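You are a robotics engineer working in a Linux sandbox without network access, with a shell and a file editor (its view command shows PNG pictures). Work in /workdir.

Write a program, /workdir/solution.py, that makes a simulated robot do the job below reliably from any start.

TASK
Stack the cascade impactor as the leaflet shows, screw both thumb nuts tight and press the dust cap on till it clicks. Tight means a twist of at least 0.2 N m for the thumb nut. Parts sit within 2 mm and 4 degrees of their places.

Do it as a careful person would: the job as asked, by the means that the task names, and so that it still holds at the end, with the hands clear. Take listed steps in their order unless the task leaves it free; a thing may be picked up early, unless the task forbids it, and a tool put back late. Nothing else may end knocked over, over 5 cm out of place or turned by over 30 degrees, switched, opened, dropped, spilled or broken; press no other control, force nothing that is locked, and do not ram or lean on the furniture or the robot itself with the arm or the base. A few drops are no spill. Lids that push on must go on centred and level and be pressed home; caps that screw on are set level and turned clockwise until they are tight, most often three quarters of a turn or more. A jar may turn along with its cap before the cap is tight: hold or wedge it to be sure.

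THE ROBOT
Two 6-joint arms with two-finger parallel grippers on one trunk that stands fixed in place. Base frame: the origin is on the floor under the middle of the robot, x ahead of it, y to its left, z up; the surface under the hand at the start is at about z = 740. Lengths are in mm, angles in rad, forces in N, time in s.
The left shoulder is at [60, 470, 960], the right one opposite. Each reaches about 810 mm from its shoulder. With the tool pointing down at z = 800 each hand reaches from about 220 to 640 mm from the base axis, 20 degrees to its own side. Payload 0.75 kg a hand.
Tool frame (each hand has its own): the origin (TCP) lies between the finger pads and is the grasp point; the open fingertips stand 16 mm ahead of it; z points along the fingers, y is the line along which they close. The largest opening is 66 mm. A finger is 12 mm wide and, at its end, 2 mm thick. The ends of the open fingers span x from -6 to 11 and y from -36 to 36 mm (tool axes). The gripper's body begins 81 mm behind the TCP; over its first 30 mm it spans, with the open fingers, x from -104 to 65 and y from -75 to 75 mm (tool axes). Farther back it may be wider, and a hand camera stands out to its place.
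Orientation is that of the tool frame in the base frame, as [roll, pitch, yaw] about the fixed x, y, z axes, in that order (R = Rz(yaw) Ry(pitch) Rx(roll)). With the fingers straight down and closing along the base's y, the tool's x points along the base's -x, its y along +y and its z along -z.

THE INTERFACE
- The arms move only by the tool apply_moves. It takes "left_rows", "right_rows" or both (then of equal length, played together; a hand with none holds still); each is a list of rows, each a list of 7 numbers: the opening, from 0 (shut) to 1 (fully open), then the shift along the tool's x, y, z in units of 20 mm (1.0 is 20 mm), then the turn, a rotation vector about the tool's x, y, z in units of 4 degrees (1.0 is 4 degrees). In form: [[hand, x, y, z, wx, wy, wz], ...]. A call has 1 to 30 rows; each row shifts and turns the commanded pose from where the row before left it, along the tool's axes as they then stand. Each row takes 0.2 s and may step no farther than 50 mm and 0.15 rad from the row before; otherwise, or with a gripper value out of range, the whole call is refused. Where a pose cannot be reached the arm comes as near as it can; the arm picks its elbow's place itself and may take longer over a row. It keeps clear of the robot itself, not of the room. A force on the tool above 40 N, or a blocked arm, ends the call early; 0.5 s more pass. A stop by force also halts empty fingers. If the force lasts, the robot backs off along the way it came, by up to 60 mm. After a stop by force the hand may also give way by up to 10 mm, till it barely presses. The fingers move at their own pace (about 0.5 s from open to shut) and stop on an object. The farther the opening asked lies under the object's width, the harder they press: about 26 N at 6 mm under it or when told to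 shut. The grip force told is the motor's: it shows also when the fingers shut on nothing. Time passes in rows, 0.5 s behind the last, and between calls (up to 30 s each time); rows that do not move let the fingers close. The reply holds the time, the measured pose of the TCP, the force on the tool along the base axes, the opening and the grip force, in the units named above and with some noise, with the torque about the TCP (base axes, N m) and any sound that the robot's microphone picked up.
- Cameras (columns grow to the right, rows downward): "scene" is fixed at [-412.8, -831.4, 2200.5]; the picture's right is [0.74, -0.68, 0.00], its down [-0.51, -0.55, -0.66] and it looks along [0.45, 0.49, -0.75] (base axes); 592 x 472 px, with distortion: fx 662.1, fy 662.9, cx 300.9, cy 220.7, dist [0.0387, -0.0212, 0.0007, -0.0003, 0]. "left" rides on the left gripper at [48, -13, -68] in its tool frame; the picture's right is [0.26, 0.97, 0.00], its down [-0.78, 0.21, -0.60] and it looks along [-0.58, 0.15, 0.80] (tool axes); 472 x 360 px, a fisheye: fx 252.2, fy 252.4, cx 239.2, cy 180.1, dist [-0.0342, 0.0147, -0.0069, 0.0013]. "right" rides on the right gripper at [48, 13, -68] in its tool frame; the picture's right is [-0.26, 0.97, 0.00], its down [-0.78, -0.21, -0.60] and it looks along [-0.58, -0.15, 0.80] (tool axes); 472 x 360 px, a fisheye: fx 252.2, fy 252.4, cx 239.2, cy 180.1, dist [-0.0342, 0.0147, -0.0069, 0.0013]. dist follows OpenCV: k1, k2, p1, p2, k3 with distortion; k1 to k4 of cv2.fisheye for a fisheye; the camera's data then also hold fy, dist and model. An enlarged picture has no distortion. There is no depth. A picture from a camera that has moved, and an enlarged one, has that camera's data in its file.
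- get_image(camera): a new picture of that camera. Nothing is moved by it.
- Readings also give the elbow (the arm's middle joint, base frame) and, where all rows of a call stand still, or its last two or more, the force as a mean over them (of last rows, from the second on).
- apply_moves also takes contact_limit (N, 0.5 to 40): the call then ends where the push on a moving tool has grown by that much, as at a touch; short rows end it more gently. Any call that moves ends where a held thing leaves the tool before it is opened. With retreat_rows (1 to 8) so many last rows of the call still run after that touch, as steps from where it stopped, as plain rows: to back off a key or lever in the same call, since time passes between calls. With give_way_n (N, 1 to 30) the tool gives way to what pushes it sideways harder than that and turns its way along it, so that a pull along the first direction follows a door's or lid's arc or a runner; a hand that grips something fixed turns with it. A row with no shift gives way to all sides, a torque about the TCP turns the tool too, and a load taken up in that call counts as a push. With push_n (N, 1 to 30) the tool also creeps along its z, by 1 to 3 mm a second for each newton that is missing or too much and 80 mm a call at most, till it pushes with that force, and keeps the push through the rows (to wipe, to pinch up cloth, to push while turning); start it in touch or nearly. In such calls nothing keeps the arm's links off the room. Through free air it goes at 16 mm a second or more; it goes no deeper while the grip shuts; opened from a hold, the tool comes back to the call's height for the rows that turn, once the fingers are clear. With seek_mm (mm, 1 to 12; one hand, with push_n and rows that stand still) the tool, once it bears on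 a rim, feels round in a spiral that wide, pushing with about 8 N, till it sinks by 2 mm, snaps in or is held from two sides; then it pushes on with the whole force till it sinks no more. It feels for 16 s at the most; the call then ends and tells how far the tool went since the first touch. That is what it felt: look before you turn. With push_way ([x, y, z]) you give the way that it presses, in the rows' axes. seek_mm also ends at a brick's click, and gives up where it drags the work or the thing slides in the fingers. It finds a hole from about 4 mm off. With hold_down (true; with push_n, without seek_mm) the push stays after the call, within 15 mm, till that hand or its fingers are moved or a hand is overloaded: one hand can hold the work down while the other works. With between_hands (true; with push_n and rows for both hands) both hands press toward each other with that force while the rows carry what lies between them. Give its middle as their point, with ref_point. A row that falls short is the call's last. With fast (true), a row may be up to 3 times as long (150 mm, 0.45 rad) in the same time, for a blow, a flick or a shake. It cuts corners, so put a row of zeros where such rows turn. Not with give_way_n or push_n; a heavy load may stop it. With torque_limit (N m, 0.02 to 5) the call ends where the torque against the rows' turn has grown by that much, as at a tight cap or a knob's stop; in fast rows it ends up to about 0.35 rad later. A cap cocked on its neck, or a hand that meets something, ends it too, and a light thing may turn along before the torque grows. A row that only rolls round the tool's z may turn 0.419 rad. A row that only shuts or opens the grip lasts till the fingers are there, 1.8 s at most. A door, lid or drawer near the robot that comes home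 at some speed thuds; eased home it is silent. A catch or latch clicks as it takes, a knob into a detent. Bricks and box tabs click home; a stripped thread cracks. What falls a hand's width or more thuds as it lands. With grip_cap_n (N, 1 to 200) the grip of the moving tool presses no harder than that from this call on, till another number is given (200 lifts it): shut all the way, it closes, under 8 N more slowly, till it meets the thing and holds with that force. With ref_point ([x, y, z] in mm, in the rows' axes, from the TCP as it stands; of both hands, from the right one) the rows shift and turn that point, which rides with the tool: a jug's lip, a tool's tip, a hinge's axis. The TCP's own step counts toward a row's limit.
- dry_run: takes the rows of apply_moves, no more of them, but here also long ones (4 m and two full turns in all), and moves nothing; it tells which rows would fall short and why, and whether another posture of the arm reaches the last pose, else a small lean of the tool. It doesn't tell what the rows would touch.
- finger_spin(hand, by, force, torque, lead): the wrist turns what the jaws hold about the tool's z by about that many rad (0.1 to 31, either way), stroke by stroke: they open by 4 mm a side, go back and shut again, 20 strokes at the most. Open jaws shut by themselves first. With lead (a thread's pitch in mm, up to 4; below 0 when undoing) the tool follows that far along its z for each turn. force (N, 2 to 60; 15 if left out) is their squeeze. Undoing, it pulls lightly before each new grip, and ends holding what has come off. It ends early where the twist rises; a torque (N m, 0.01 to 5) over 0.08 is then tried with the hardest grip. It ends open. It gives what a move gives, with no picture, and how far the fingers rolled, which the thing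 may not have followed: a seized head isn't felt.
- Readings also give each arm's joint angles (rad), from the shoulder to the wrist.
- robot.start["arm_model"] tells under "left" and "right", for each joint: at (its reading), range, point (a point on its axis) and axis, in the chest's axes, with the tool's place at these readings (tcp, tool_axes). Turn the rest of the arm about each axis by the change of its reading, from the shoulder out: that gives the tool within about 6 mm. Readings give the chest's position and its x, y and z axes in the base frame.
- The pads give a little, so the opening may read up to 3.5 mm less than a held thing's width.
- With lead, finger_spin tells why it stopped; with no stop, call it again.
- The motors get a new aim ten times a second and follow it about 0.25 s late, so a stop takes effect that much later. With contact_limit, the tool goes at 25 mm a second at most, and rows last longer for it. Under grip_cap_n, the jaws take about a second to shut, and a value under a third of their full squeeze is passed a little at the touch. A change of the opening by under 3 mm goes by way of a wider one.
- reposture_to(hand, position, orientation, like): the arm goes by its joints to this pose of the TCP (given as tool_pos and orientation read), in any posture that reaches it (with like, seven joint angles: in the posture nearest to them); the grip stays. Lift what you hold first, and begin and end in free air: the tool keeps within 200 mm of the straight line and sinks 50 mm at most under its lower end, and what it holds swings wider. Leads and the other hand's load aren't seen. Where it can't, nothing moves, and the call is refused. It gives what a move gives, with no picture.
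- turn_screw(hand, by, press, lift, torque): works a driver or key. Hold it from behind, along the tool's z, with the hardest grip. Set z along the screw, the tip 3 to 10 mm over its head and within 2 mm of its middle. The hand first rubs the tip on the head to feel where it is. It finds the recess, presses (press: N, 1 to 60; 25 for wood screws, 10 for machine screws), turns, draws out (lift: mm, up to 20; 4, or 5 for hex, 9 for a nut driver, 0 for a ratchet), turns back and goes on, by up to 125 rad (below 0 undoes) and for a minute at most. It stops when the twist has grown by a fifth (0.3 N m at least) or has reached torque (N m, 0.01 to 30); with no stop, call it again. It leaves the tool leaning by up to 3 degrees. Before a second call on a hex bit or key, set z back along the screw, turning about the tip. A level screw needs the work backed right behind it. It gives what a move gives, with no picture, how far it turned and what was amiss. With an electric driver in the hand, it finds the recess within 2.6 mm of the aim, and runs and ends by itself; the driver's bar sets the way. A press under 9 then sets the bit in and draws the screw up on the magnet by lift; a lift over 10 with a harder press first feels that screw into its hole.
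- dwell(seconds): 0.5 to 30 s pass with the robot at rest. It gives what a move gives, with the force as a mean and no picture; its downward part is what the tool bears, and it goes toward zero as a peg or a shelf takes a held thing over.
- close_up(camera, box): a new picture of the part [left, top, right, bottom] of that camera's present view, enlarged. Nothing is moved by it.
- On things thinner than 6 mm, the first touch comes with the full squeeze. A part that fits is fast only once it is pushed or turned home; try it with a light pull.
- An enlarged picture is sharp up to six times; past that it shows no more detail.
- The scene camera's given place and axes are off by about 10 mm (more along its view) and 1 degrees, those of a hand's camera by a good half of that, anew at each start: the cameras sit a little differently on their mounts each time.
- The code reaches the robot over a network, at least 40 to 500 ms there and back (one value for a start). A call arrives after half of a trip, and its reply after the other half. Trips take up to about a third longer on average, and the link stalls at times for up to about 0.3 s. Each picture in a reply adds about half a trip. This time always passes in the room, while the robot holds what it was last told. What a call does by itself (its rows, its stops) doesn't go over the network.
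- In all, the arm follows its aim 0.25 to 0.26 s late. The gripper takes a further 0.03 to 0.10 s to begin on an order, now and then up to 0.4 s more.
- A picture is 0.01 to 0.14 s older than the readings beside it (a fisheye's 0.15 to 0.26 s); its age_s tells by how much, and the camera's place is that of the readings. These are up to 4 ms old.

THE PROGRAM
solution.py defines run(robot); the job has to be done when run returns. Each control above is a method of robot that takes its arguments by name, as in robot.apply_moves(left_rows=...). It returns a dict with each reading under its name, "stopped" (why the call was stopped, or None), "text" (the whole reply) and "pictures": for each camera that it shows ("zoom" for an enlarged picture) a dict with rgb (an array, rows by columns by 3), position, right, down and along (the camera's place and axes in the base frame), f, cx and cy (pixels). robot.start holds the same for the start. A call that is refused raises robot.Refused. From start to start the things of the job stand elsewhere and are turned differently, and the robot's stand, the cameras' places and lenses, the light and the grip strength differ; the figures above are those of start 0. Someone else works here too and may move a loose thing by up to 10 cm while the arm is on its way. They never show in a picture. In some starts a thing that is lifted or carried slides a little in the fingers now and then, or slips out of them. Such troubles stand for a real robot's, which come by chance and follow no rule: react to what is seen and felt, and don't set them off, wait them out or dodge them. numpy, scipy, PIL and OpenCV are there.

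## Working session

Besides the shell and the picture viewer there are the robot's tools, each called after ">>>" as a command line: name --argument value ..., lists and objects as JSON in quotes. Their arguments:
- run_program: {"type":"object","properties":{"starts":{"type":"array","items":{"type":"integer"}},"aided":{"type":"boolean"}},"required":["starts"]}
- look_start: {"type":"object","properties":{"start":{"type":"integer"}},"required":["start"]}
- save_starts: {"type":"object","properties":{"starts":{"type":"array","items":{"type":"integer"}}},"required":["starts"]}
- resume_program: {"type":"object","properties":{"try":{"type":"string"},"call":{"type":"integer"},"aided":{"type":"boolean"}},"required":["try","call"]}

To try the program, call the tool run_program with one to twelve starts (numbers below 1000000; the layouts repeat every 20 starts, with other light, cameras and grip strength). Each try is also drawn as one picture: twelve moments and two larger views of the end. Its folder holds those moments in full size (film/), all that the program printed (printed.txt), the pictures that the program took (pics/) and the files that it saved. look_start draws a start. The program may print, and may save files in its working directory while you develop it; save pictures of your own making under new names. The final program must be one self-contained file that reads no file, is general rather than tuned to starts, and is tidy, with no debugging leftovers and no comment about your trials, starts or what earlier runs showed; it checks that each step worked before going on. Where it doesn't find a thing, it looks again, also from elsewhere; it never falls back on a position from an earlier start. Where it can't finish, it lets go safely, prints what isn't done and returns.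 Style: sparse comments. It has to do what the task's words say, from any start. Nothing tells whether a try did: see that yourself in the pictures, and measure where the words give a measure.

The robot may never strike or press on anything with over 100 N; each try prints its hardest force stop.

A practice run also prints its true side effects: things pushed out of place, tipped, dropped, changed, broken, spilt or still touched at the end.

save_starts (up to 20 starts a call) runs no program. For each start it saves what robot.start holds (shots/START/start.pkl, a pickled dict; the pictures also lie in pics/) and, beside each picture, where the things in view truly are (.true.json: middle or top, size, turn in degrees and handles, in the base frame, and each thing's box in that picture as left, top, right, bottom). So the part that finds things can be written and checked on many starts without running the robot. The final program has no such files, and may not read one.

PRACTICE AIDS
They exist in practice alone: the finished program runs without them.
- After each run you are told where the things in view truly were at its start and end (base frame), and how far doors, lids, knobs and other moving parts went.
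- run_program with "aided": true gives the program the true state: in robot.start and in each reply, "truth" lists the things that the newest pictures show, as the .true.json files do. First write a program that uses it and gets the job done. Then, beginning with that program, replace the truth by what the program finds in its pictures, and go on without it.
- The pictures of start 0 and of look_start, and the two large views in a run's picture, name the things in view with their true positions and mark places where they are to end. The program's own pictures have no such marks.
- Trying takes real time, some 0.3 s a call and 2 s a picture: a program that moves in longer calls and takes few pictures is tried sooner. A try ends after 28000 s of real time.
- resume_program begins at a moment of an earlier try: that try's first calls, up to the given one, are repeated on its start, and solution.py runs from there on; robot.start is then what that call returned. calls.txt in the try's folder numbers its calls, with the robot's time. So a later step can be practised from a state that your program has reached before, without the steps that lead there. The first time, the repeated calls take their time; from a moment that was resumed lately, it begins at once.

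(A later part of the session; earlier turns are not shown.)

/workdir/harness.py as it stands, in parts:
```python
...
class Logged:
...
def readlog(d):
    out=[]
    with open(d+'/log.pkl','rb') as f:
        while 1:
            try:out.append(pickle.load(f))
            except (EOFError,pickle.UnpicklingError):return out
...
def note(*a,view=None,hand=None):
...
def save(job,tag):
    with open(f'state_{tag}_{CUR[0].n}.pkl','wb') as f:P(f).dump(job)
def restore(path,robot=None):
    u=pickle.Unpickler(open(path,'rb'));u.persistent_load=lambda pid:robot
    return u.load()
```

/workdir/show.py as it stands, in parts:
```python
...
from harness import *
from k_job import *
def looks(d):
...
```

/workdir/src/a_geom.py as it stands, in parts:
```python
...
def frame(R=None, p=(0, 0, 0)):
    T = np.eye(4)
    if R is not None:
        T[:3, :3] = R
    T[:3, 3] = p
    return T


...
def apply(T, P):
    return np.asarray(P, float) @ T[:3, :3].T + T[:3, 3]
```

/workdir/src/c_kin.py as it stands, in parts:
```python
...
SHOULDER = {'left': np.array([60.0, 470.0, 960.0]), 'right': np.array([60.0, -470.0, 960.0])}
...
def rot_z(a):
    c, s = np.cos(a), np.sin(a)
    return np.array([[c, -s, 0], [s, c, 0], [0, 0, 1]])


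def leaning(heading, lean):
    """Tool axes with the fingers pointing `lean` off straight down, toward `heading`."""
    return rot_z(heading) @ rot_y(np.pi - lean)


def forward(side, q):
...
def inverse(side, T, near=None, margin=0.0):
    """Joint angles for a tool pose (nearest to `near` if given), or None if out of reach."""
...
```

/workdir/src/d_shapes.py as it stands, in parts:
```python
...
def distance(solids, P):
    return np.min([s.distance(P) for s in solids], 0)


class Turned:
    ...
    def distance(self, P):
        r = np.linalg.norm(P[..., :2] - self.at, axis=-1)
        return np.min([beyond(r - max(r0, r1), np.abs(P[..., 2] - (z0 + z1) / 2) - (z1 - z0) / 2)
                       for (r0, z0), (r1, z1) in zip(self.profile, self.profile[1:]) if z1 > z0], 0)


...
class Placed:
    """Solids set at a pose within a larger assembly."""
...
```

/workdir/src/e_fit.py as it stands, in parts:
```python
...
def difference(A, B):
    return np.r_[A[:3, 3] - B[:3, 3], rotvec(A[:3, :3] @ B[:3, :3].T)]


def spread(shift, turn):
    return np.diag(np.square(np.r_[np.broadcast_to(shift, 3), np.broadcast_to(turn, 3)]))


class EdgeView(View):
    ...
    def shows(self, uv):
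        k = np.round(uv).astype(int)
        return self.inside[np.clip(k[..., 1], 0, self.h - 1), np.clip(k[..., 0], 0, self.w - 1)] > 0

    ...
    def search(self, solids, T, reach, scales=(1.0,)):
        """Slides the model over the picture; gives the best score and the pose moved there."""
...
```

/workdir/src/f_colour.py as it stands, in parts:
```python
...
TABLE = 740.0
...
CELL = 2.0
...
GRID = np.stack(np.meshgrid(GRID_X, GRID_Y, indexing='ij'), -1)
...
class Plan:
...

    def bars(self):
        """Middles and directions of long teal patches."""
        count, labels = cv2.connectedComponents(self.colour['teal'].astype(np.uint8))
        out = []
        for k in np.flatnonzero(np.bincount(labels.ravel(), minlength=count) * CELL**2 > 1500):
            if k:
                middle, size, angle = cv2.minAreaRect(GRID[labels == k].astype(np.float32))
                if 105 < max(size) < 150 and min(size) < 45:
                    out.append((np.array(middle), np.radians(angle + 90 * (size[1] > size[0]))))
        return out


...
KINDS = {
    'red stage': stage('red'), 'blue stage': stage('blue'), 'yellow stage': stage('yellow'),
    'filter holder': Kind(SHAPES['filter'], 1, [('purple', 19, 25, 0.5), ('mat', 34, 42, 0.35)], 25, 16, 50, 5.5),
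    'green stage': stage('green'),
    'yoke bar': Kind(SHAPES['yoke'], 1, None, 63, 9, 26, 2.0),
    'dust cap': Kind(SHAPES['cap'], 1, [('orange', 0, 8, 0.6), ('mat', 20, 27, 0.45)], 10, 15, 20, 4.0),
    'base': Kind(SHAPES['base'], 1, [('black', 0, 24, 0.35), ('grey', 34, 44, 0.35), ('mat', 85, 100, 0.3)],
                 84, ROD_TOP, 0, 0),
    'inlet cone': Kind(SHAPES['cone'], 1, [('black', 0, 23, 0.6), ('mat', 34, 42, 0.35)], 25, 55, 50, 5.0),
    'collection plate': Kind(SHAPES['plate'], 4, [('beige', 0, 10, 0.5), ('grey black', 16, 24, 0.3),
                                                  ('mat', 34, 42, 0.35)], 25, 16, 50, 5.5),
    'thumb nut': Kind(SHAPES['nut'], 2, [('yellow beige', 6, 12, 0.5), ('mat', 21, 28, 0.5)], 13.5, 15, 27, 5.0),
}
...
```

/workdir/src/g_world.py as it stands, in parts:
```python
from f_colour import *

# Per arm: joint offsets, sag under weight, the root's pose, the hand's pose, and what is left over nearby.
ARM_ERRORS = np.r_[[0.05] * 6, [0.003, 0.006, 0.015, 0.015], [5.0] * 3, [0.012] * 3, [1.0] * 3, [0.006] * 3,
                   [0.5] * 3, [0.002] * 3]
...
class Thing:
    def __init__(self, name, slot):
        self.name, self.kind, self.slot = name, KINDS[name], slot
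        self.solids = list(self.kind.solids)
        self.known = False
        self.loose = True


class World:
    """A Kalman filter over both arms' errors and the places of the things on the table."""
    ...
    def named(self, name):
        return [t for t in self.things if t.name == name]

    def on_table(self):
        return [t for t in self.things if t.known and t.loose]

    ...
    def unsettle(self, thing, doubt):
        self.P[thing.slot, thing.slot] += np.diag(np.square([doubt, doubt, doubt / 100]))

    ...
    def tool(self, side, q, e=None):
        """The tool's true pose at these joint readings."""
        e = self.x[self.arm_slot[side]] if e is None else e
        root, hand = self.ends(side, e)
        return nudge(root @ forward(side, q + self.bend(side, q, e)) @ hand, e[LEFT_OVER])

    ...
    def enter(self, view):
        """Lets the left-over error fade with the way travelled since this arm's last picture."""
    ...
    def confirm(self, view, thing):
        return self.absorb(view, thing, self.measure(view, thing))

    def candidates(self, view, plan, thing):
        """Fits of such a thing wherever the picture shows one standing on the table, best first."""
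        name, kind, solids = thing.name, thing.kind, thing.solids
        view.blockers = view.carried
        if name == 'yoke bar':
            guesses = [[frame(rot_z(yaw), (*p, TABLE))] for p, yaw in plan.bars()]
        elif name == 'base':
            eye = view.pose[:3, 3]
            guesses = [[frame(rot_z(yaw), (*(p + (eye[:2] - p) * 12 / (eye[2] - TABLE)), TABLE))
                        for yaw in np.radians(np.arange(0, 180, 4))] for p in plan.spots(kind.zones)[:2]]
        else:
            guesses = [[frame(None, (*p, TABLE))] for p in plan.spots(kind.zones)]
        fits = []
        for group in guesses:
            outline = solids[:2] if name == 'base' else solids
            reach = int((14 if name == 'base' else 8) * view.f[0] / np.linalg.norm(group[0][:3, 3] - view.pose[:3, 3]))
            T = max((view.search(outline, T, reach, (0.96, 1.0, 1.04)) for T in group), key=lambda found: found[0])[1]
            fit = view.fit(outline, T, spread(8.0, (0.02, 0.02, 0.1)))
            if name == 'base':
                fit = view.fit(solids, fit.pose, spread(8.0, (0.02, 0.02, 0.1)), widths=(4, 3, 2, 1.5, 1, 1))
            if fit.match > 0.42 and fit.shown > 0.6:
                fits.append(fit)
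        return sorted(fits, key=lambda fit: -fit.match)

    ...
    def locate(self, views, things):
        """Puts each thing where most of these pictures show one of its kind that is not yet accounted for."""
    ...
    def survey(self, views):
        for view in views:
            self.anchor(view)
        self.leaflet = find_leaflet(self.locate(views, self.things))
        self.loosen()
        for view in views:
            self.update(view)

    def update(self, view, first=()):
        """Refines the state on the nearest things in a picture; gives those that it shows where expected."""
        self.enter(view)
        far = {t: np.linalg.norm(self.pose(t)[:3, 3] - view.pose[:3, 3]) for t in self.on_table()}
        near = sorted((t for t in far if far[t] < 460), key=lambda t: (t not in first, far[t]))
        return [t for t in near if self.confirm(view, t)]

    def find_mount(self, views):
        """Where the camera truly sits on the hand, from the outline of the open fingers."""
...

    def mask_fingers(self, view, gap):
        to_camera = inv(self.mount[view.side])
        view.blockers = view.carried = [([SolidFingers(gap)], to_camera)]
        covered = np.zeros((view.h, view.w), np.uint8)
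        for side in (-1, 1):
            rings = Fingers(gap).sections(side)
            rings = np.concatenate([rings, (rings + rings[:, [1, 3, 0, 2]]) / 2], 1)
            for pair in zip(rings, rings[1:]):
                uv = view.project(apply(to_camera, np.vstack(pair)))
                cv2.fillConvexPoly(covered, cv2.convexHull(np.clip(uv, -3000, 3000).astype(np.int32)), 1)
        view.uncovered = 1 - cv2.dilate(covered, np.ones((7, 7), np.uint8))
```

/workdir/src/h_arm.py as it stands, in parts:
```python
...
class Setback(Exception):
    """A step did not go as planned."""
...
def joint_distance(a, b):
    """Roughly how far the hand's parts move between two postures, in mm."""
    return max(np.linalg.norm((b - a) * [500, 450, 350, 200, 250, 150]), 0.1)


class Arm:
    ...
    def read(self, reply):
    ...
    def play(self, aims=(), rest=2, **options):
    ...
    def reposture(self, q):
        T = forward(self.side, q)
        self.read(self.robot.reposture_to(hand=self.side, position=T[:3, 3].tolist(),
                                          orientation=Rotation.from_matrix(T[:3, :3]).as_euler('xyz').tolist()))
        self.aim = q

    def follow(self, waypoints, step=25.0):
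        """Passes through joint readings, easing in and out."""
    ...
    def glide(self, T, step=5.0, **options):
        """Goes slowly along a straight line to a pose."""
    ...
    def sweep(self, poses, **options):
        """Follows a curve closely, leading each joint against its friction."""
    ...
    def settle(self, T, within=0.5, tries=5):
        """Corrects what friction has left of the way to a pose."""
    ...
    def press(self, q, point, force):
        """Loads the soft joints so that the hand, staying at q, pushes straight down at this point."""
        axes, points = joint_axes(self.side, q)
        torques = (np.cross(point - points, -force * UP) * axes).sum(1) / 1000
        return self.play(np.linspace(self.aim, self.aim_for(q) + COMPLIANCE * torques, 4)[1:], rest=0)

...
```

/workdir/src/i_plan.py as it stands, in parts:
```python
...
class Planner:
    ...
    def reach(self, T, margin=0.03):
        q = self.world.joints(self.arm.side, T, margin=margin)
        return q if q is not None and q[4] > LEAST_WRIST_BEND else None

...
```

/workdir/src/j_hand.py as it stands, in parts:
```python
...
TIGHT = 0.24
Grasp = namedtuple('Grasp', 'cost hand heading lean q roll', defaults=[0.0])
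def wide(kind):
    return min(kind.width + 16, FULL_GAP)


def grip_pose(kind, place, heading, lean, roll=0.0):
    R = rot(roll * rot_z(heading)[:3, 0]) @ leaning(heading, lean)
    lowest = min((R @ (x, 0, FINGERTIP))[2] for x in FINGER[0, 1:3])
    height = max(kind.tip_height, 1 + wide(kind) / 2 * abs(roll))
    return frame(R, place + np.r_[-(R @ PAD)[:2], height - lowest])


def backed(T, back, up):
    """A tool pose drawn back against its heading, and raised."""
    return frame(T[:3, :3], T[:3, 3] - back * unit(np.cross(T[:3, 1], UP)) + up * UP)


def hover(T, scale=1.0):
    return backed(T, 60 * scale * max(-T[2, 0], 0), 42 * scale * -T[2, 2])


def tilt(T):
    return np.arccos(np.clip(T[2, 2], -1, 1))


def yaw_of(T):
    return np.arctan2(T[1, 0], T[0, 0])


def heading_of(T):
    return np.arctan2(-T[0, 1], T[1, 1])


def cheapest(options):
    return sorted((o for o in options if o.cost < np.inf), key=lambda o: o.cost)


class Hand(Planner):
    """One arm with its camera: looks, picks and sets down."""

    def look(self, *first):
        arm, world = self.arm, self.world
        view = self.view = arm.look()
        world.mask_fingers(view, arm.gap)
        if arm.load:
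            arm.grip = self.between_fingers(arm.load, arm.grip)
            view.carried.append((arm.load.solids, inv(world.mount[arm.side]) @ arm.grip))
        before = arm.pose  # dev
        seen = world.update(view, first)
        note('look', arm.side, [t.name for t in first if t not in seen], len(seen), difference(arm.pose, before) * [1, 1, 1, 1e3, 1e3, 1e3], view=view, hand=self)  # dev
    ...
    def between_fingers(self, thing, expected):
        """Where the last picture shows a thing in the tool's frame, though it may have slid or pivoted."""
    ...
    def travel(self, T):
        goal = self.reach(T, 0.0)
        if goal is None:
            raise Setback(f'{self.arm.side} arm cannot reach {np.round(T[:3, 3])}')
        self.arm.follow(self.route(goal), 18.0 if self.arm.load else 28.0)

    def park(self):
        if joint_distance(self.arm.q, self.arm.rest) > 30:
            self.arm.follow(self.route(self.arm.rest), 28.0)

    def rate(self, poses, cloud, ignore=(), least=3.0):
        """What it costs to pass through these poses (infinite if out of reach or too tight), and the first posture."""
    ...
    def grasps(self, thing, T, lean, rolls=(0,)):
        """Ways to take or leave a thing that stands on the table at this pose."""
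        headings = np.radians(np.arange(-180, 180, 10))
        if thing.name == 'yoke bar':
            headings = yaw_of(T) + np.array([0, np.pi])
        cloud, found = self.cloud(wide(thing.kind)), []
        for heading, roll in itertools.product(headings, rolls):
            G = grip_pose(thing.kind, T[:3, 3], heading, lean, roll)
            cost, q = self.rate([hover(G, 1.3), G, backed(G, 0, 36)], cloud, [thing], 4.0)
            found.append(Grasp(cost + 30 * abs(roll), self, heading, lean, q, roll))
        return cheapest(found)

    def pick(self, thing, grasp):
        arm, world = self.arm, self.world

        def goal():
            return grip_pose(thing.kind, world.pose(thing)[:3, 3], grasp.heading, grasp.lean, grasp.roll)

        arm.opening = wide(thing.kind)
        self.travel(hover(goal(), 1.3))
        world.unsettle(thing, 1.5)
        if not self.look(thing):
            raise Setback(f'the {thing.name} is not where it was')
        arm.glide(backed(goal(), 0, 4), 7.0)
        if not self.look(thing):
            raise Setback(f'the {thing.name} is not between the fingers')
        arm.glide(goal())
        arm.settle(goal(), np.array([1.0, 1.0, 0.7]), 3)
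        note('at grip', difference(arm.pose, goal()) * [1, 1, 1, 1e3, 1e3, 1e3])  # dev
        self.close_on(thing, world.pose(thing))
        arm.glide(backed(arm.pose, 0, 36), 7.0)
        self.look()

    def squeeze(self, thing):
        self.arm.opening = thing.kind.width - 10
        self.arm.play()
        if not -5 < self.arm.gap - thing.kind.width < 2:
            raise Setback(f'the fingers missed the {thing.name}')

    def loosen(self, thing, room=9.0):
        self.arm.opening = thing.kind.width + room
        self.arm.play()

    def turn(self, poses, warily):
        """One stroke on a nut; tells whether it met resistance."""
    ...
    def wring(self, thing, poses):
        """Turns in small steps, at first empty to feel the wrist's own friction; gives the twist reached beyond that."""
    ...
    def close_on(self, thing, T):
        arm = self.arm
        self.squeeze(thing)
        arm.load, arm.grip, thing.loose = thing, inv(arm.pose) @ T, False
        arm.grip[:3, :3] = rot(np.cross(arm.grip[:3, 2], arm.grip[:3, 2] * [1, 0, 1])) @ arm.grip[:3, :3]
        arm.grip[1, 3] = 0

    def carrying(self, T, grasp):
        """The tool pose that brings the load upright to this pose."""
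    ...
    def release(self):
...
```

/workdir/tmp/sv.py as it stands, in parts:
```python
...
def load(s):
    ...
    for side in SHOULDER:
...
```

```bash
cd /workdir
cat > src/k_job.py <<'E'
from j_hand import *

# Where each hand looks from: x, y outward, z, heading inward, lean.
OUTLOOKS = np.array([(380, 440, 1000, 1.5, -0.45), (420, 330, 1000, 1.2, -0.3), (300, 300, 1000, 1.6, -0.3),
                     (410, 170, 1010, 1.4, -0.2), (310, 120, 1010, 1.6, -0.15), (360, 30, 1020, 1.5, 0.0)])
OUTLOOK_SHIFTS = [(0, 0, 0, 0, 0), (20, -35, 0, -0.15, 0), (-15, 40, -10, 0.1, -0.1)]
# A part's place on the base (along the rods' line, height) and how far above it the part first engages.
Step = namedtuple('Step', 'name along level entry')
STEPS = [Step('filter holder', 0, 35, SPIGOT), Step('collection plate', 0, 46, SPIGOT),
         Step('blue stage', 0, 57, SPIGOT), Step('collection plate', 0, 71, SPIGOT),
         Step('green stage', 0, 82, SPIGOT), Step('collection plate', 0, 96, SPIGOT),
         Step('yellow stage', 0, 107, SPIGOT), Step('collection plate', 0, 121, SPIGOT),
         Step('red stage', 0, 132, SPIGOT), Step('inlet cone', 0, 146, SPIGOT), Step('yoke bar', 0, 169, 32),
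         Step('thumb nut', -ROD_OFFSET, 178, 11), Step('thumb nut', ROD_OFFSET, 178, 11), Step('dust cap', 0, 188, 13)]
Transfer = namedtuple('Transfer', 'cost thing take put')


def swing(take, put):
    """How far a load tips on the way between two postures."""
    side = take.hand.arm.side
    upright = forward(side, take.q)[2, :3]
    return np.arccos(min(forward(side, (take.q + put.q) / 2)[2, :3] @ upright, 1))


def transfers(thing, takes, puts):
    return [Transfer(take.cost + put.cost + 8 * swing(take, put) + joint_distance(take.q, put.q) / 400, thing, take, put)
            for take in takes for put in puts]


def approach(G, step, hand):
    """Rings come in between the rods; other parts wait to one side, where they do not hide their place."""
    if step.entry == SPIGOT:
        return backed(G, 60, step.entry + 12)
    return backed(G, 0, step.entry + 14) @ frame(None, (0, 25 * hand.arm.outward, 0))


def rate_delivery(G, step, hand, least=1.5):
    cloud = hand.cloud(KINDS[step.name].width + 4)
    return hand.rate([approach(G, step, hand), backed(G, 0, step.entry + 8), G], cloud, least=least)


class Bench:
    """Finds the parts on the table and gets them into a hand."""

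    def __init__(self, robot):
        self.robot, self.world = robot, World()
        self.hands = [Hand(Arm(side, robot, self.world)) for side in SHOULDER]
        self.tours = 0

    def make_room(self, hand=None):
        for other in self.hands:
            if other is not hand:
                other.park()

    def tour(self):
        """Pictures of the whole table, each time from somewhat different places."""
        views, outlooks = [], OUTLOOKS + OUTLOOK_SHIFTS[self.tours % len(OUTLOOK_SHIFTS)]
        for hand in self.hands:
            arm, own = hand.arm, []
            arm.opening = FULL_GAP
            for x, y, z, heading, lean in outlooks:
                arm.follow([inverse(arm.side, frame(leaning(-heading * arm.outward, lean), (x, y * arm.outward, z)))], 35.0)
                own.append(arm.look())
            arm.follow([arm.rest], 35.0)
            if not self.tours:
                self.world.find_mount(own)
            views += own
        for view in views:
            self.world.mask_fingers(view)
        self.tours += 1
        return views

    def prepare(self):
        for hand in self.hands:
            hand.arm.reposture(hand.arm.rest)
        self.world.survey(self.tour())
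        for _ in range(2):
            if not all(thing.known for thing in self.world.things):
                self.world.review(self.tour())

    def seat(self, step):
        return self.world.pose(self.world.base) @ frame(None, (step.along, 0, step.level))

    def deliveries(self, hand, step, lean):
        seat, found = self.seat(step), []
        if step.entry == SPIGOT:
            turns = [side + skew for side in (-90, 90) for skew in (0, -5, 5, -10, 10, -15, 15)]
        else:
            turns = range(0, 360, 180 if step.name == 'yoke bar' else 10)
        for heading in yaw_of(seat) + np.radians(turns):
            cost, q = rate_delivery(grip_pose(KINDS[step.name], seat[:3, 3], heading, lean), step, hand)
            found.append(Grasp(cost, hand, heading, lean, q))
        return cheapest(found)[:4]

    def ways_in(self, step):
        leans = (47, 52, 57) if step.entry == SPIGOT else (0, 15, 30, 45)
        found = [self.deliveries(hand, step, lean) for hand in self.hands for lean in np.radians(leans)]
        return [puts for puts in found if puts]

    def ways_off(self, thing):
        for leans, rolls in (((-30, 0, 25, 45), [0]), (range(-40, 51, 10), [0, -0.11, 0.11])):
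            found = [hand.grasps(thing, self.world.pose(thing), lean, rolls)[:6]
                     for hand in self.hands for lean in np.radians(leans)]
            if any(found):
                return sorted((takes for takes in found if takes), key=lambda takes: takes[0].cost)[:6]
        return []

    def direct(self, thing, T, ways):
        return cheapest(t for puts in ways for t in transfers(thing, puts[0].hand.grasps(thing, T, puts[0].lean), puts))[:1]

    def across(self, thing, ways, spot):
        return cheapest(t for takes in ways for t in transfers(thing, takes, takes[0].hand.grasps(thing, spot, takes[0].lean)))[:1]

    def free_spots(self, thing):
        """Poses on the mat with room around them, nearest to the thing first."""
        world = self.world
        P = np.array([(x, y, TABLE + 7) for x in np.arange(280, world.leaflet[0, 3] - 50, 20) for y in range(-360, 361, 20)])
        room = np.min([distance(t.solids, apply(inv(world.pose(t)), P)) for t in world.on_table() if t is not thing], 0)
        room = np.minimum(room, world.leaflet[0, 3] - P[:, 0]) - thing.kind.radius
        merit = np.where(room > 12, 6 * np.minimum(room, 45) - np.linalg.norm(P - world.pose(thing)[:3, 3], axis=1), -np.inf)
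        while merit.max() > -np.inf:
            x, y, _ = P[merit.argmax()]
            merit[np.linalg.norm(P[:, :2] - (x, y), axis=1) < 45] = -np.inf
            for yaw in np.radians((0, 45, 90, 135) if thing.name == 'yoke bar' else (0,)):
                yield frame(rot_z(yaw), (x, y, TABLE))

    def relay(self, thing, ways, limit):
        """A move across the table that leaves the thing better placed for going in."""
        fair = min(puts[0].cost for puts in ways) + 3.5
        takes, best = self.ways_off(thing) if limit > fair else [], None
        for spot in self.free_spots(thing):
            if not takes or limit < fair:
                break
            for onward in self.direct(thing, spot, ways):
                for move in self.across(thing, takes, spot) if onward.cost < limit else []:
                    best, limit = (move, spot), onward.cost - 0.5
        return best

    def take(self, transfer):
        hand = transfer.take.hand
        self.make_room(hand)
        note('==', transfer.thing.name, hand.arm.side, np.array([transfer.cost, transfer.take.cost, transfer.put.cost]), np.degrees([transfer.take.heading, transfer.put.heading, transfer.put.lean, transfer.take.roll, swing(transfer.take, transfer.put)]))  # dev
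        hand.pick(transfer.thing, transfer.take)

    def put_aside(self, hand):
        arm, thing = hand.arm, hand.arm.load
        self.world.put(thing, arm.pose @ arm.grip, 3.0)
        held = Grasp(0.0, hand, heading_of(arm.pose), hand.lean, arm.q)
        moves = [(move, spot) for spot in itertools.islice(self.free_spots(thing), 24)
                 for move in self.across(thing, [[held]], spot)]
        if not moves:
            raise Setback(f'no free place for the {thing.name}')
        move, spot = min(moves, key=lambda m: m[0].cost)
        hand.set_down(move.put, spot)

    def fetch(self, step):
        """Picks up a part for this step, handing it on over the table where that helps."""
        world, ways = self.world, self.ways_in(step)
        things = [t for t in world.named(step.name) if t in world.on_table()]
        if not things or not world.base.known:
            raise Setback(f"the {'base' if things else step.name} is not in sight")
        plans = cheapest(t for thing in things for t in self.direct(thing, world.pose(thing), ways))
        for thing in things if ways else []:
            relay = self.relay(thing, ways, plans[0].cost - 4 if plans else np.inf)
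            if relay:
                move, spot = relay
                self.take(move)
                move.put.hand.set_down(move.put, spot)
                plans = self.direct(thing, world.pose(thing), self.ways_in(step))
                break
        if not plans:
            raise Setback(f'no way to bring the {step.name} to its place')
        self.take(plans[0])
        return plans[0].put
E
cat > src/l_fit.py <<'E'
from k_job import *
from harness import save  # dev

STROKE_STEP, THREAD_LEAD = np.radians(7.5), 1.25 / (2 * np.pi)
NUT_RUN = 7.0
TRIES = 7


class Job(Bench):
    """Builds the impactor step by step."""

    def __init__(self, robot):
        super().__init__(robot)
        self.done, self.part = 0, None
        self.mounted = False

    def watch_base(self, hand):
        self.world.unsettle(self.world.base, 0.7)
        if hand.look(self.world.base):
            return True
        self.world.unsettle(self.world.base, 3.0)
        note('BASE NOT SEEN')  # dev
        return self.world.confirm(hand.view, self.world.base)

    def sight(self, hand, solids):
        """The base's pose as these of its parts alone show it in the last picture; they have some play."""
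        view, base = hand.view, self.world.base
        view.pose, T = hand.arm.pose @ self.world.mount[view.side], self.world.pose(base)
        view.blockers = view.carried + [([s for s in base.solids if s not in solids], inv(view.pose) @ T)]
        fit = view.fit(solids, T, spread((1.5, 1.5, 0.1), (0.0005, 0.0005, 0.01)), widths=(4, 3, 2, 1.5, 1, 1))
        note('sight', round(fit.match, 2), round(fit.shown, 2), difference(fit.pose, T) * [1, 1, 1, 1e3, 1e3, 1e3])  # dev
        return fit.pose if fit.match > 0.4 and fit.shown > 0.1 else T

    def come_near(self, step, put):
        hand = put.hand
        hand.travel(approach(hand.carrying(self.seat(step), put), step, hand))
        if not self.watch_base(hand):
            raise Setback('the base is not where it was')
        if rate_delivery(hand.carrying(self.seat(step), put), step, hand, 0.3)[0] == np.inf:
            raise Setback(f'the {step.name} has slid too far in the fingers')

    def lower(self, put, seat, start, end):
        """Lines the load up just above `start` and lowers it to `end`; tells how high above the seat it stays."""
        hand, arm = put.hand, put.hand.arm
        G = hand.carrying(seat, put)
        arm.glide(backed(G, 0, start + 2))
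        arm.settle(backed(G, 0, start + 2), np.array([0.6, 0.6, 2.0]))
        note('above', difference(arm.pose, G) * [1, 1, 1, 1e3, 1e3, 1e3], arm.force)  # dev
        arm.glide(backed(G, 0, end), 2.0)
        note('down', difference(arm.pose, G) * [1, 1, 1, 1e3, 1e3, 1e3], arm.force)  # dev
        return (arm.pose @ arm.grip)[2, 3] - seat[2, 3]

    def stack(self, step, put):
        hand = put.hand
        for _ in range(4):
            hand.arm.glide(backed(hand.carrying(self.seat(step), put), 0, step.entry + 6), 6.0)
            self.watch_base(hand)
            if self.lower(put, self.seat(step), step.entry, -1) < step.entry - 1.3:
                return
        raise Setback(f'the {step.name} does not go in')

    def slip_over(self, step, put, pegs):
        """Brings the load down over pegs: (solids, height at which the load meets them, how far it must go on)."""
        hand, arm = put.hand, put.hand.arm
        for _ in range(4):
            seats = [self.sight(hand, solids) @ frame(None, (step.along, 0, step.level)) for solids, _, _ in pegs]
            arm.glide(backed(hand.carrying(seats[0], put), 0, step.entry + 7))
            if all(self.lower(put, seat, top, top - depth - 4.5) < top - depth for seat, (_, top, depth) in zip(seats, pegs)):
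                return seats[-1]
            G = hand.carrying(seats[0], put)
            arm.glide(backed(G, 0, step.entry + 8), 3.0)
            arm.glide(approach(G, step, hand))
            self.watch_base(hand)
        raise Setback(f'the {step.name} does not go on')

    def press_cap(self, hand):
        arm = hand.arm
        q, point = arm.q, (arm.pose @ arm.grip)[:3, 3]
        for force in range(4, 60, 4):
            reply = arm.press(q, point, force)
            note('press', force, arm.force, arm.pose[:3, 3] - self.world.tool(arm.side, q)[:3, 3], reply.get('heard'))  # dev
            if 'click' in str(reply.get('heard')) or arm.force[2] > 30:
                break
        arm.press(arm.q, point, 0)

    def insert(self, step, put):
        hand, arm = put.hand, put.hand.arm
        tube = self.world.base.solids[13:14]
        self.come_near(step, put)
        if step.name == 'yoke bar':
            seat = self.slip_over(step, put, [(tube, step.entry, 3), (RODS, ROD_TOP - step.level, 3)])
            arm.glide(backed(hand.carrying(seat, put), 0, 1), 3.0)
        elif step.name == 'thumb nut':
            self.slip_over(step, put, [([RODS[step.along > 0]], step.entry, 2.5)])
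        elif step.name == 'dust cap':
            self.slip_over(step, put, [(tube, step.entry, 2)])
            self.press_cap(hand)
        else:
            self.stack(step, put)

    def mount(self, step):
        put = self.fetch(step)
        hand, arm = put.hand, put.hand.arm
        self.part = arm.load
        for _ in range(3):
            self.insert(step, put)
            away = backed(hand.carrying(self.seat(step), put), 60 * (step.entry == SPIGOT), step.entry + 14)
            hand.release()
            self.watch_base(hand)
            T = arm.pose @ hand.between_fingers(self.part, arm.grip)
            height = T[2, 3] - self.seat(step)[2, 3] - NUT_RUN * (step.name == 'thumb nut')
            note('seat', (inv(self.seat(step)) @ T)[:3, 3], np.degrees(T[:2, 2]))  # dev
            if height < 1.8 and tilt(T) < 0.02 + 0.8 / self.part.kind.radius:
                self.mounted = True
                arm.glide(away, 8.0)
                return
            hand.close_on(self.part, T)
            arm.glide(backed(arm.pose, 0, step.entry + 10), 3.0)
            hand.look()
        raise Setback(f'the {step.name} does not sit in its place')

    def strokes(self, step):
        """The hand, lean and run of headings (clockwise) that turn a nut best."""
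        kind, place, found = KINDS[step.name], self.seat(step)[:3, 3], []
        headings = -STROKE_STEP * np.arange(round(2 * np.pi / STROKE_STEP))
        for hand, lean in itertools.product(self.hands, np.radians((0, 10, 20, 30, 40))):
            cloud = hand.cloud(kind.width + 9)
            poses = [grip_pose(kind, place, heading, lean) for heading in headings]
            rated = 2 * [hand.rate([backed(G, 0, 29), G], cloud) for G in poses]
            for count, k in itertools.product((7, 10, 13, 17, 21), range(len(headings))):
                costs, postures = zip(*rated[k:k + count])
                if max(costs) < np.inf and np.abs(np.diff(postures, axis=0)).max() < 3 * STROKE_STEP:
                    cost = np.mean(costs) + 8 * lean + 50 / count
                    found.append(Grasp(cost, hand, headings[k] + headings[:count], lean, postures[0]))
        if not found:
            raise Setback('no hand can turn the thumb nut')
        return cheapest(found)[0]

    def screw(self, step):
        plan, nut = self.strokes(step), self.part
        hand, arm, headings = plan.hand, plan.hand.arm, plan.heading
        first = headings[0]
        note('screw', arm.side, np.degrees([plan.lean, headings[0], headings[-1]]))  # dev
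        self.make_room(hand)
        place = home = self.seat(step)[:3, 3] + NUT_RUN * UP

        def pose(heading, up=0.0):
            return grip_pose(nut.kind, place + up * UP, heading, plan.lean)

        def find():
            if not self.watch_base(hand):
                raise Setback('the base is not where it was')
            expected = frame(None, np.r_[self.seat(step)[:2, 3], place[2]])
            seen = (arm.pose @ hand.between_fingers(nut, inv(arm.pose) @ expected))[:3, 3]
            note('nut', seen - self.seat(step)[:3, 3], seen - home)  # dev
            # Aim a little toward where the nut first stood, or the loose base wanders with the strokes.
            return seen + np.clip(0.3 * (home - seen), -1, 1) * [1, 1, 0]

        arm.opening = nut.kind.width + 9
        hand.travel(pose(first, 22))
        place = find()
        for _ in range(int(18 * np.pi / np.ptp(headings)) + 6):
            arm.settle(pose(first), np.array([0.8, 0.8, 1.5]), 3)
            hand.squeeze(nut)
            low = place[2] - self.seat(step)[2, 3] < 1.6
            snug = hand.turn([pose(h, (h - first) * THREAD_LEAD) for h in headings[1:]], low)
            hand.loosen(nut)
            turned = (first + 0.5 - heading_of(arm.pose)) % (2 * np.pi) - 0.5
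            arm.sweep([pose(first - a) for a in np.linspace(turned, 0, int(abs(turned) / STROKE_STEP) + 3)])
            place = find()
            if snug and place[2] - self.seat(step)[2, 3] < 1.6:
                arm.settle(pose(first), np.array([0.7, 0.7, 1.5]), 3)
                if hand.wring(nut, [pose(first - a) for a in np.radians(np.arange(2, 30, 1.5))]) > TIGHT:
                    arm.glide(backed(arm.pose, 0, 25))
                    return
        raise Setback('the thumb nut does not get tight')

    def recover(self, step):
        """Empties the hands, draws them back and looks at the whole table again."""
        for hand in self.hands:
            hand.back_out()
            if hand.arm.load:
                self.put_aside(hand)
        self.make_room()
        for thing in self.world.things:
            thing.loose = not thing.built_in and not (self.mounted and thing is self.part)
        self.world.review(self.tour())

    def accomplish(self, step):
        for attempt in range(TRIES):
            try:
                if attempt:
                    self.recover(step)
                if not self.mounted:
                    self.mount(step)
                if step.name == 'thumb nut':
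                    self.screw(step)
                self.world.base.solids.append(Placed(self.part.solids, frame(None, (step.along, 0, step.level))))
                self.part.built_in, self.mounted = True, False
                return True
            except (Setback, self.robot.Refused) as trouble:
                print(f'{step.name}: {trouble}')
                note('SETBACK', step.name, trouble)  # dev
                save(self, 'x')  # dev
        return False

    def withdraw(self):
        for hand in self.hands:
            try:
                if hand.arm.load:
                    hand.back_out()
                    self.put_aside(hand)
                hand.park()
            except (Setback, self.robot.Refused) as trouble:
                print(trouble)

    def work(self):
        while self.done < len(STEPS) and self.accomplish(STEPS[self.done]):
            self.done += 1
            save(self, self.done)  # dev
        self.withdraw()
        left = ', '.join(step.name for step in STEPS[self.done:])
        print(f'Not done: {left}.' if left else 'The impactor is stacked, both nuts are tight and the cap is on.')


def run(robot):
    job = Job(robot)
    job.prepare()
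    save(job, 0)  # dev
    job.work()
E
python - <<'E'
s=open('src/j_hand.py').read()
s=s.replace('''    """One arm with its camera: looks, picks and sets down."""
''','''    """One arm with its camera: looks, picks and sets down."""

    view, lean = None, 0.0
''')
s=s.replace("        arm.opening = wide(thing.kind)\n","        arm.opening, self.lean = wide(thing.kind), grasp.lean\n")
s+='''
    def set_down(self, put, spot):
        arm, thing = self.arm, self.arm.load

        def goal():
            R = leaning(put.heading, put.lean)
            rim = thing.kind.radius * np.sin(tilt(frame(R) @ arm.grip))
            G = frame(R, spot[:3, 3] - R @ arm.grip[:3, 3] + (0.3 * rim - 1) * UP)
            return backed(G, 0, max(grip_pose(thing.kind, spot[:3, 3], put.heading, put.lean)[2, 3] - 2 - G[2, 3], 0))

        self.travel(backed(goal(), 0, 36))
        self.look()
        arm.glide(goal())
        self.world.put(thing, arm.pose @ arm.grip, 3.0)
        thing.loose = True
        self.release()
        arm.opening = wide(thing.kind)
        arm.glide(hover(arm.pose, 1.3), 7.0)
        self.look(thing)

    def back_out(self):
        """Lets go of anything but a load, and rises clear of the work."""
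        arm = self.arm
        arm.play()
        if arm.load and arm.gap < arm.load.kind.width - 6:
            arm.load = None
        if not arm.load and arm.gap > arm.opening + 3:
            arm.opening = arm.gap + 6
            arm.play()
        if joint_distance(arm.q, arm.rest) > 60:
            for rise in (45, 30, 15):
                if self.reach(backed(arm.pose, 0, rise), 0.0) is not None:
                    arm.glide(backed(arm.pose, 0, rise), 4.0)
                    break
'''
open('src/j_hand.py','w').write(s)
s=open('src/g_world.py').read()
s=s.replace("        self.loose = True\n","        self.loose, self.built_in = True, False\n")
s=s.replace("def mask_fingers(self, view, gap):\n        to_camera = inv(self.mount[view.side])","def mask_fingers(self, view):\n        to_camera, gap = inv(self.mount[view.side]), view.gap")
s=s.replace('''    def update(self''','''    def review(self, views):
        """Finds anew what these pictures do not show in its place."""
        for thing in self.on_table():
            self.unsettle(thing, 1.0)
        seen = [thing for view in views for thing in self.update(view)]
        lost = [thing for thing in self.things if thing.loose and seen.count(thing) < 2]
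        note('review', [(t.name, seen.count(t)) for t in self.things if t.loose], 'lost', [t.name for t in lost])  # dev
        if lost:
            self.locate(views, lost)
            for view, thing in itertools.product(views, lost):
                thing.known = thing.known or thing in seen
                if thing.known:
                    self.enter(view)
                    self.confirm(view, thing)
        note('found', [(t.name, t.known, self.x[t.slot]) for t in lost])  # dev

    def update(self''')
s=s.replace("from f_colour import *\n","from f_colour import *\nimport itertools\nfrom harness import note  # dev\n")
s=s.replace('''        elif name == 'base':
            eye''','''        elif name == 'base' and len(solids) > len(kind.solids):
            last = self.pose(thing)
            guesses = [[frame(rot_z(turn) @ last[:3, :3], (*p, TABLE)) for turn in np.radians(np.arange(-40, 41, 4))]
                       for p in plan.covered(last[:2, 3], 125, 38)]
        elif name == 'base':
            eye''')
open('src/g_world.py','w').write(s)
s=open('src/f_colour.py').read()
s=s.replace('''    def bars(self)''','''    def covered(self, near, reach, radius):
        """Places near a point around which no mat shows."""
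        free = cv2.distanceTransform((~cv2.medianBlur(self.colour['mat'].astype(np.uint8), 5).astype(bool)).astype(np.uint8),
                                     cv2.DIST_L2, 3) * CELL
        merit = (self.seen & (free > radius) & (free < radius + 20)) * (reach - np.linalg.norm(GRID - near, axis=-1))
        out = []
        while merit.max() > 0 and len(out) < 8:
            out.append(GRID[np.unravel_index(merit.argmax(), merit.shape)])
            merit[np.linalg.norm(GRID - out[-1], axis=-1) < 18] = 0
        return out

    def bars(self)''')
open('src/f_colour.py','w').write(s)
for f in ('show.py','tmp/pl.py'):
    s=open(f).read().replace('from k_job import','from l_fit import');open(f,'w').write(s)
E
cat > solution.py <<'E'
import sys,glob;sys.path[:0]=['/workdir/src','/workdir']
from harness import *
import l_fit
def run(robot):
    l_fit.run(Logged(robot))
E
cp solution.py tmp/full.py
cat > res.py <<'E'
# res.py STATEGLOB -> writes solution.py that resumes from that state; prints the call number
import sys,glob,re
f=glob.glob('/workdir/runs/'+sys.argv[1])[0];n=int(re.search(r'_(\d+)\.pkl',f).group(1));d=f.rsplit('/',1)[0]
from harness import readlog
off=len(open(d+'/calls.txt').read().strip().split('\n'))-(len(readlog(d))-1)
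open('/workdir/solution.py','w').write(f'''import sys;sys.path[:0]=['/workdir/src','/workdir']
from harness import *
from l_fit import *
def run(robot):
    job=restore({f!r},Logged(robot));job.world.base.solids[:4]=SHAPES['base']
    {sys.argv[2] if len(sys.argv)>2 else 'pass'}
    job.work()
''');print(d.split('/')[-1],n+off)
E
python res.py '017_start8/state_10_*' 'job.done,job.mounted,job.tours=10,False,1;[setattr(t,"built_in",not t.loose) for t in job.world.things]'; sed -i 's/^from l_fit import \*/from l_fit import *\nimport k_job;k_job.Job=Job/' solution.py; python -c "
import sys;sys.path.insert(0,'src')
from l_fit import *
for sh in OUTLOOK_SHIFTS:print([inverse('left',frame(leaning(-h,l),(x,y,z))) is not None for x,y,z,h,l in OUTLOOKS+sh])"
```

```text
017_start8 253
[True, True, True, True, True, True]
[True, True, True, True, True, False]
[True, True, True, True, True, True]
```

>>> resume_program --try "017_start8" --call 253 --aided true

```text
start 8: the program crashed; ended at 543 s after 2 calls; force stops 0; side effects: none; picture: runs/018_start8/film.png
truly, at the start (base frame, mm): impactor base middle [415.0, -28.0, 834.0], turned 101.0 degrees; filter holder middle [582.0, -263.0, 748.0], turned -49.0 degrees; collection plate middle [482.0, -192.0, 748.0], turned -89.0 degrees; jet stage middle [554.0, 347.0, 749.0], turned -34.0 degrees; collection plate middle [457.0, 369.0, 748.0], turned 92.0 degrees; jet stage middle [328.0, -238.0, 749.0], turned 82.0 degrees; collection plate middle [368.0, 131.0, 748.0], turned 20.0 degrees; jet stage middle [333.0, 300.0, 749.0], turned -100.0 degrees; collection plate middle [284.0, 121.0, 748.0], turned 151.0 degrees; jet stage middle [409.0, -191.0, 749.0], turned 157.0 degrees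; inlet cone middle [482.0, 193.0, 767.0], turned -89.0 degrees; yoke bar middle [302.0, 2.0, 744.0], turned -106.0 degrees; thumb nut middle [253.0, -321.0, 747.0], turned -164.0 degrees; thumb nut middle [335.0, -144.0, 747.0], turned 68.0 degrees; dust cap middle [457.0, -386.0, 748.0], turned 154.0 degrees; leaflet middle [583.0, 20.0, 888.0], turned -90.0 degrees
truly, at the end (base frame, mm): impactor base middle [413.0, -27.0, 834.0], turned 100.0 degrees; filter holder middle [413.0, -27.0, 783.0], turned -49.0 degrees; collection plate middle [413.0, -27.0, 843.0], turned -68.0 degrees; jet stage middle [413.0, -27.0, 806.0], turned -45.0 degrees; collection plate middle [413.0, -28.0, 794.0], turned 31.0 degrees; jet stage middle [413.0, -27.0, 831.0], turned 153.0 degrees; collection plate middle [413.0, -27.0, 819.0], turned -11.0 degrees; jet stage middle [413.0, -27.0, 856.0], turned -170.0 degrees; collection plate middle [413.0, -28.0, 868.0], turned 80.0 degrees; jet stage middle [413.0, -28.0, 881.0], turned -172.0 degrees; inlet cone middle [413.0, -28.0, 913.0], turned -110.0 degrees; yoke bar middle [302.0, 2.0, 744.0], turned -106.0 degrees; thumb nut middle [253.0, -321.0, 747.0], turned -164.0 degrees; thumb nut middle [335.0, -144.0, 747.0], turned 68.0 degrees; dust cap middle [457.0, -386.0, 748.0], turned 154.0 degrees; leaflet middle [583.0, 20.0, 888.0], turned -90.0 degrees
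Traceback (most recent call last):
  File "solution.py", line 8, in run
    job.work()
    ~~~~~~~~^^
  File "/workdir/src/l_fit.py", line 218, in work
    while self.done < len(STEPS) and self.accomplish(STEPS[self.done]):
                                     ~~~~~~~~~~~~~~~^^^^^^^^^^^^^^^^^^
  File "/workdir/src/l_fit.py", line 195, in accomplish
    self.mount(step)
    ~~~~~~~~~~^^^^^^
  File "/workdir/src/l_fit.py", line 102, in mount
    put = self.fetch(step)
  File "/workdir/src/k_job.py", line 173, in fetch
    self.take(plans[0])
    ~~~~~~~~~^^^^^^^^^^
  File "/workdir/src/k_job.py", line 143, in take
    hand.pick(transfer.thing, transfer.take)
    ~~~~~~~~~^^^^^^^^^^^^^^^^^^^^^^^^^^^^^^^
  File "/workdir/src/j_hand.py", line 117, in pick
    if not self.look(thing):
           ~~~~~~~~~^^^^^^^
  File "/workdir/src/j_hand.py", line 53, in look
    world.mask_fingers(view, arm.gap)
    ~~~~~~~~~~~~~~~~~~^^^^^^^^^^^^^^^
TypeError: World.mask_fingers() takes 2 positional arguments but 3 were given
```

```bash
cd /workdir && grep -vE " (look|load|turned) " runs/018_start8/out.txt | cut -c1-200 | head -110; cat runs/018_start8/printed.txt
```

```text
0 == yoke bar left [5.1 1.2 2.8] [253.9 279.   30.    0.    0.9]
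Traceback (most recent call last):
  File "solution.py", line 8, in run
    job.work()
    ~~~~~~~~^^
  File "/workdir/src/l_fit.py", line 218, in work
    while self.done < len(STEPS) and self.accomplish(STEPS[self.done]):
                                     ~~~~~~~~~~~~~~~^^^^^^^^^^^^^^^^^^
  File "/workdir/src/l_fit.py", line 195, in accomplish
    self.mount(step)
    ~~~~~~~~~~^^^^^^
  File "/workdir/src/l_fit.py", line 102, in mount
    put = self.fetch(step)
  File "/workdir/src/k_job.py", line 173, in fetch
    self.take(plans[0])
    ~~~~~~~~~^^^^^^^^^^
  File "/workdir/src/k_job.py", line 143, in take
    hand.pick(transfer.thing, transfer.take)
    ~~~~~~~~~^^^^^^^^^^^^^^^^^^^^^^^^^^^^^^^
  File "/workdir/src/j_hand.py", line 117, in pick
    if not self.look(thing):
           ~~~~~~~~~^^^^^^^
  File "/workdir/src/j_hand.py", line 53, in look
    world.mask_fingers(view, arm.gap)
    ~~~~~~~~~~~~~~~~~~^^^^^^^^^^^^^^^
TypeError: World.mask_fingers() takes 2 positional arguments but 3 were given
```

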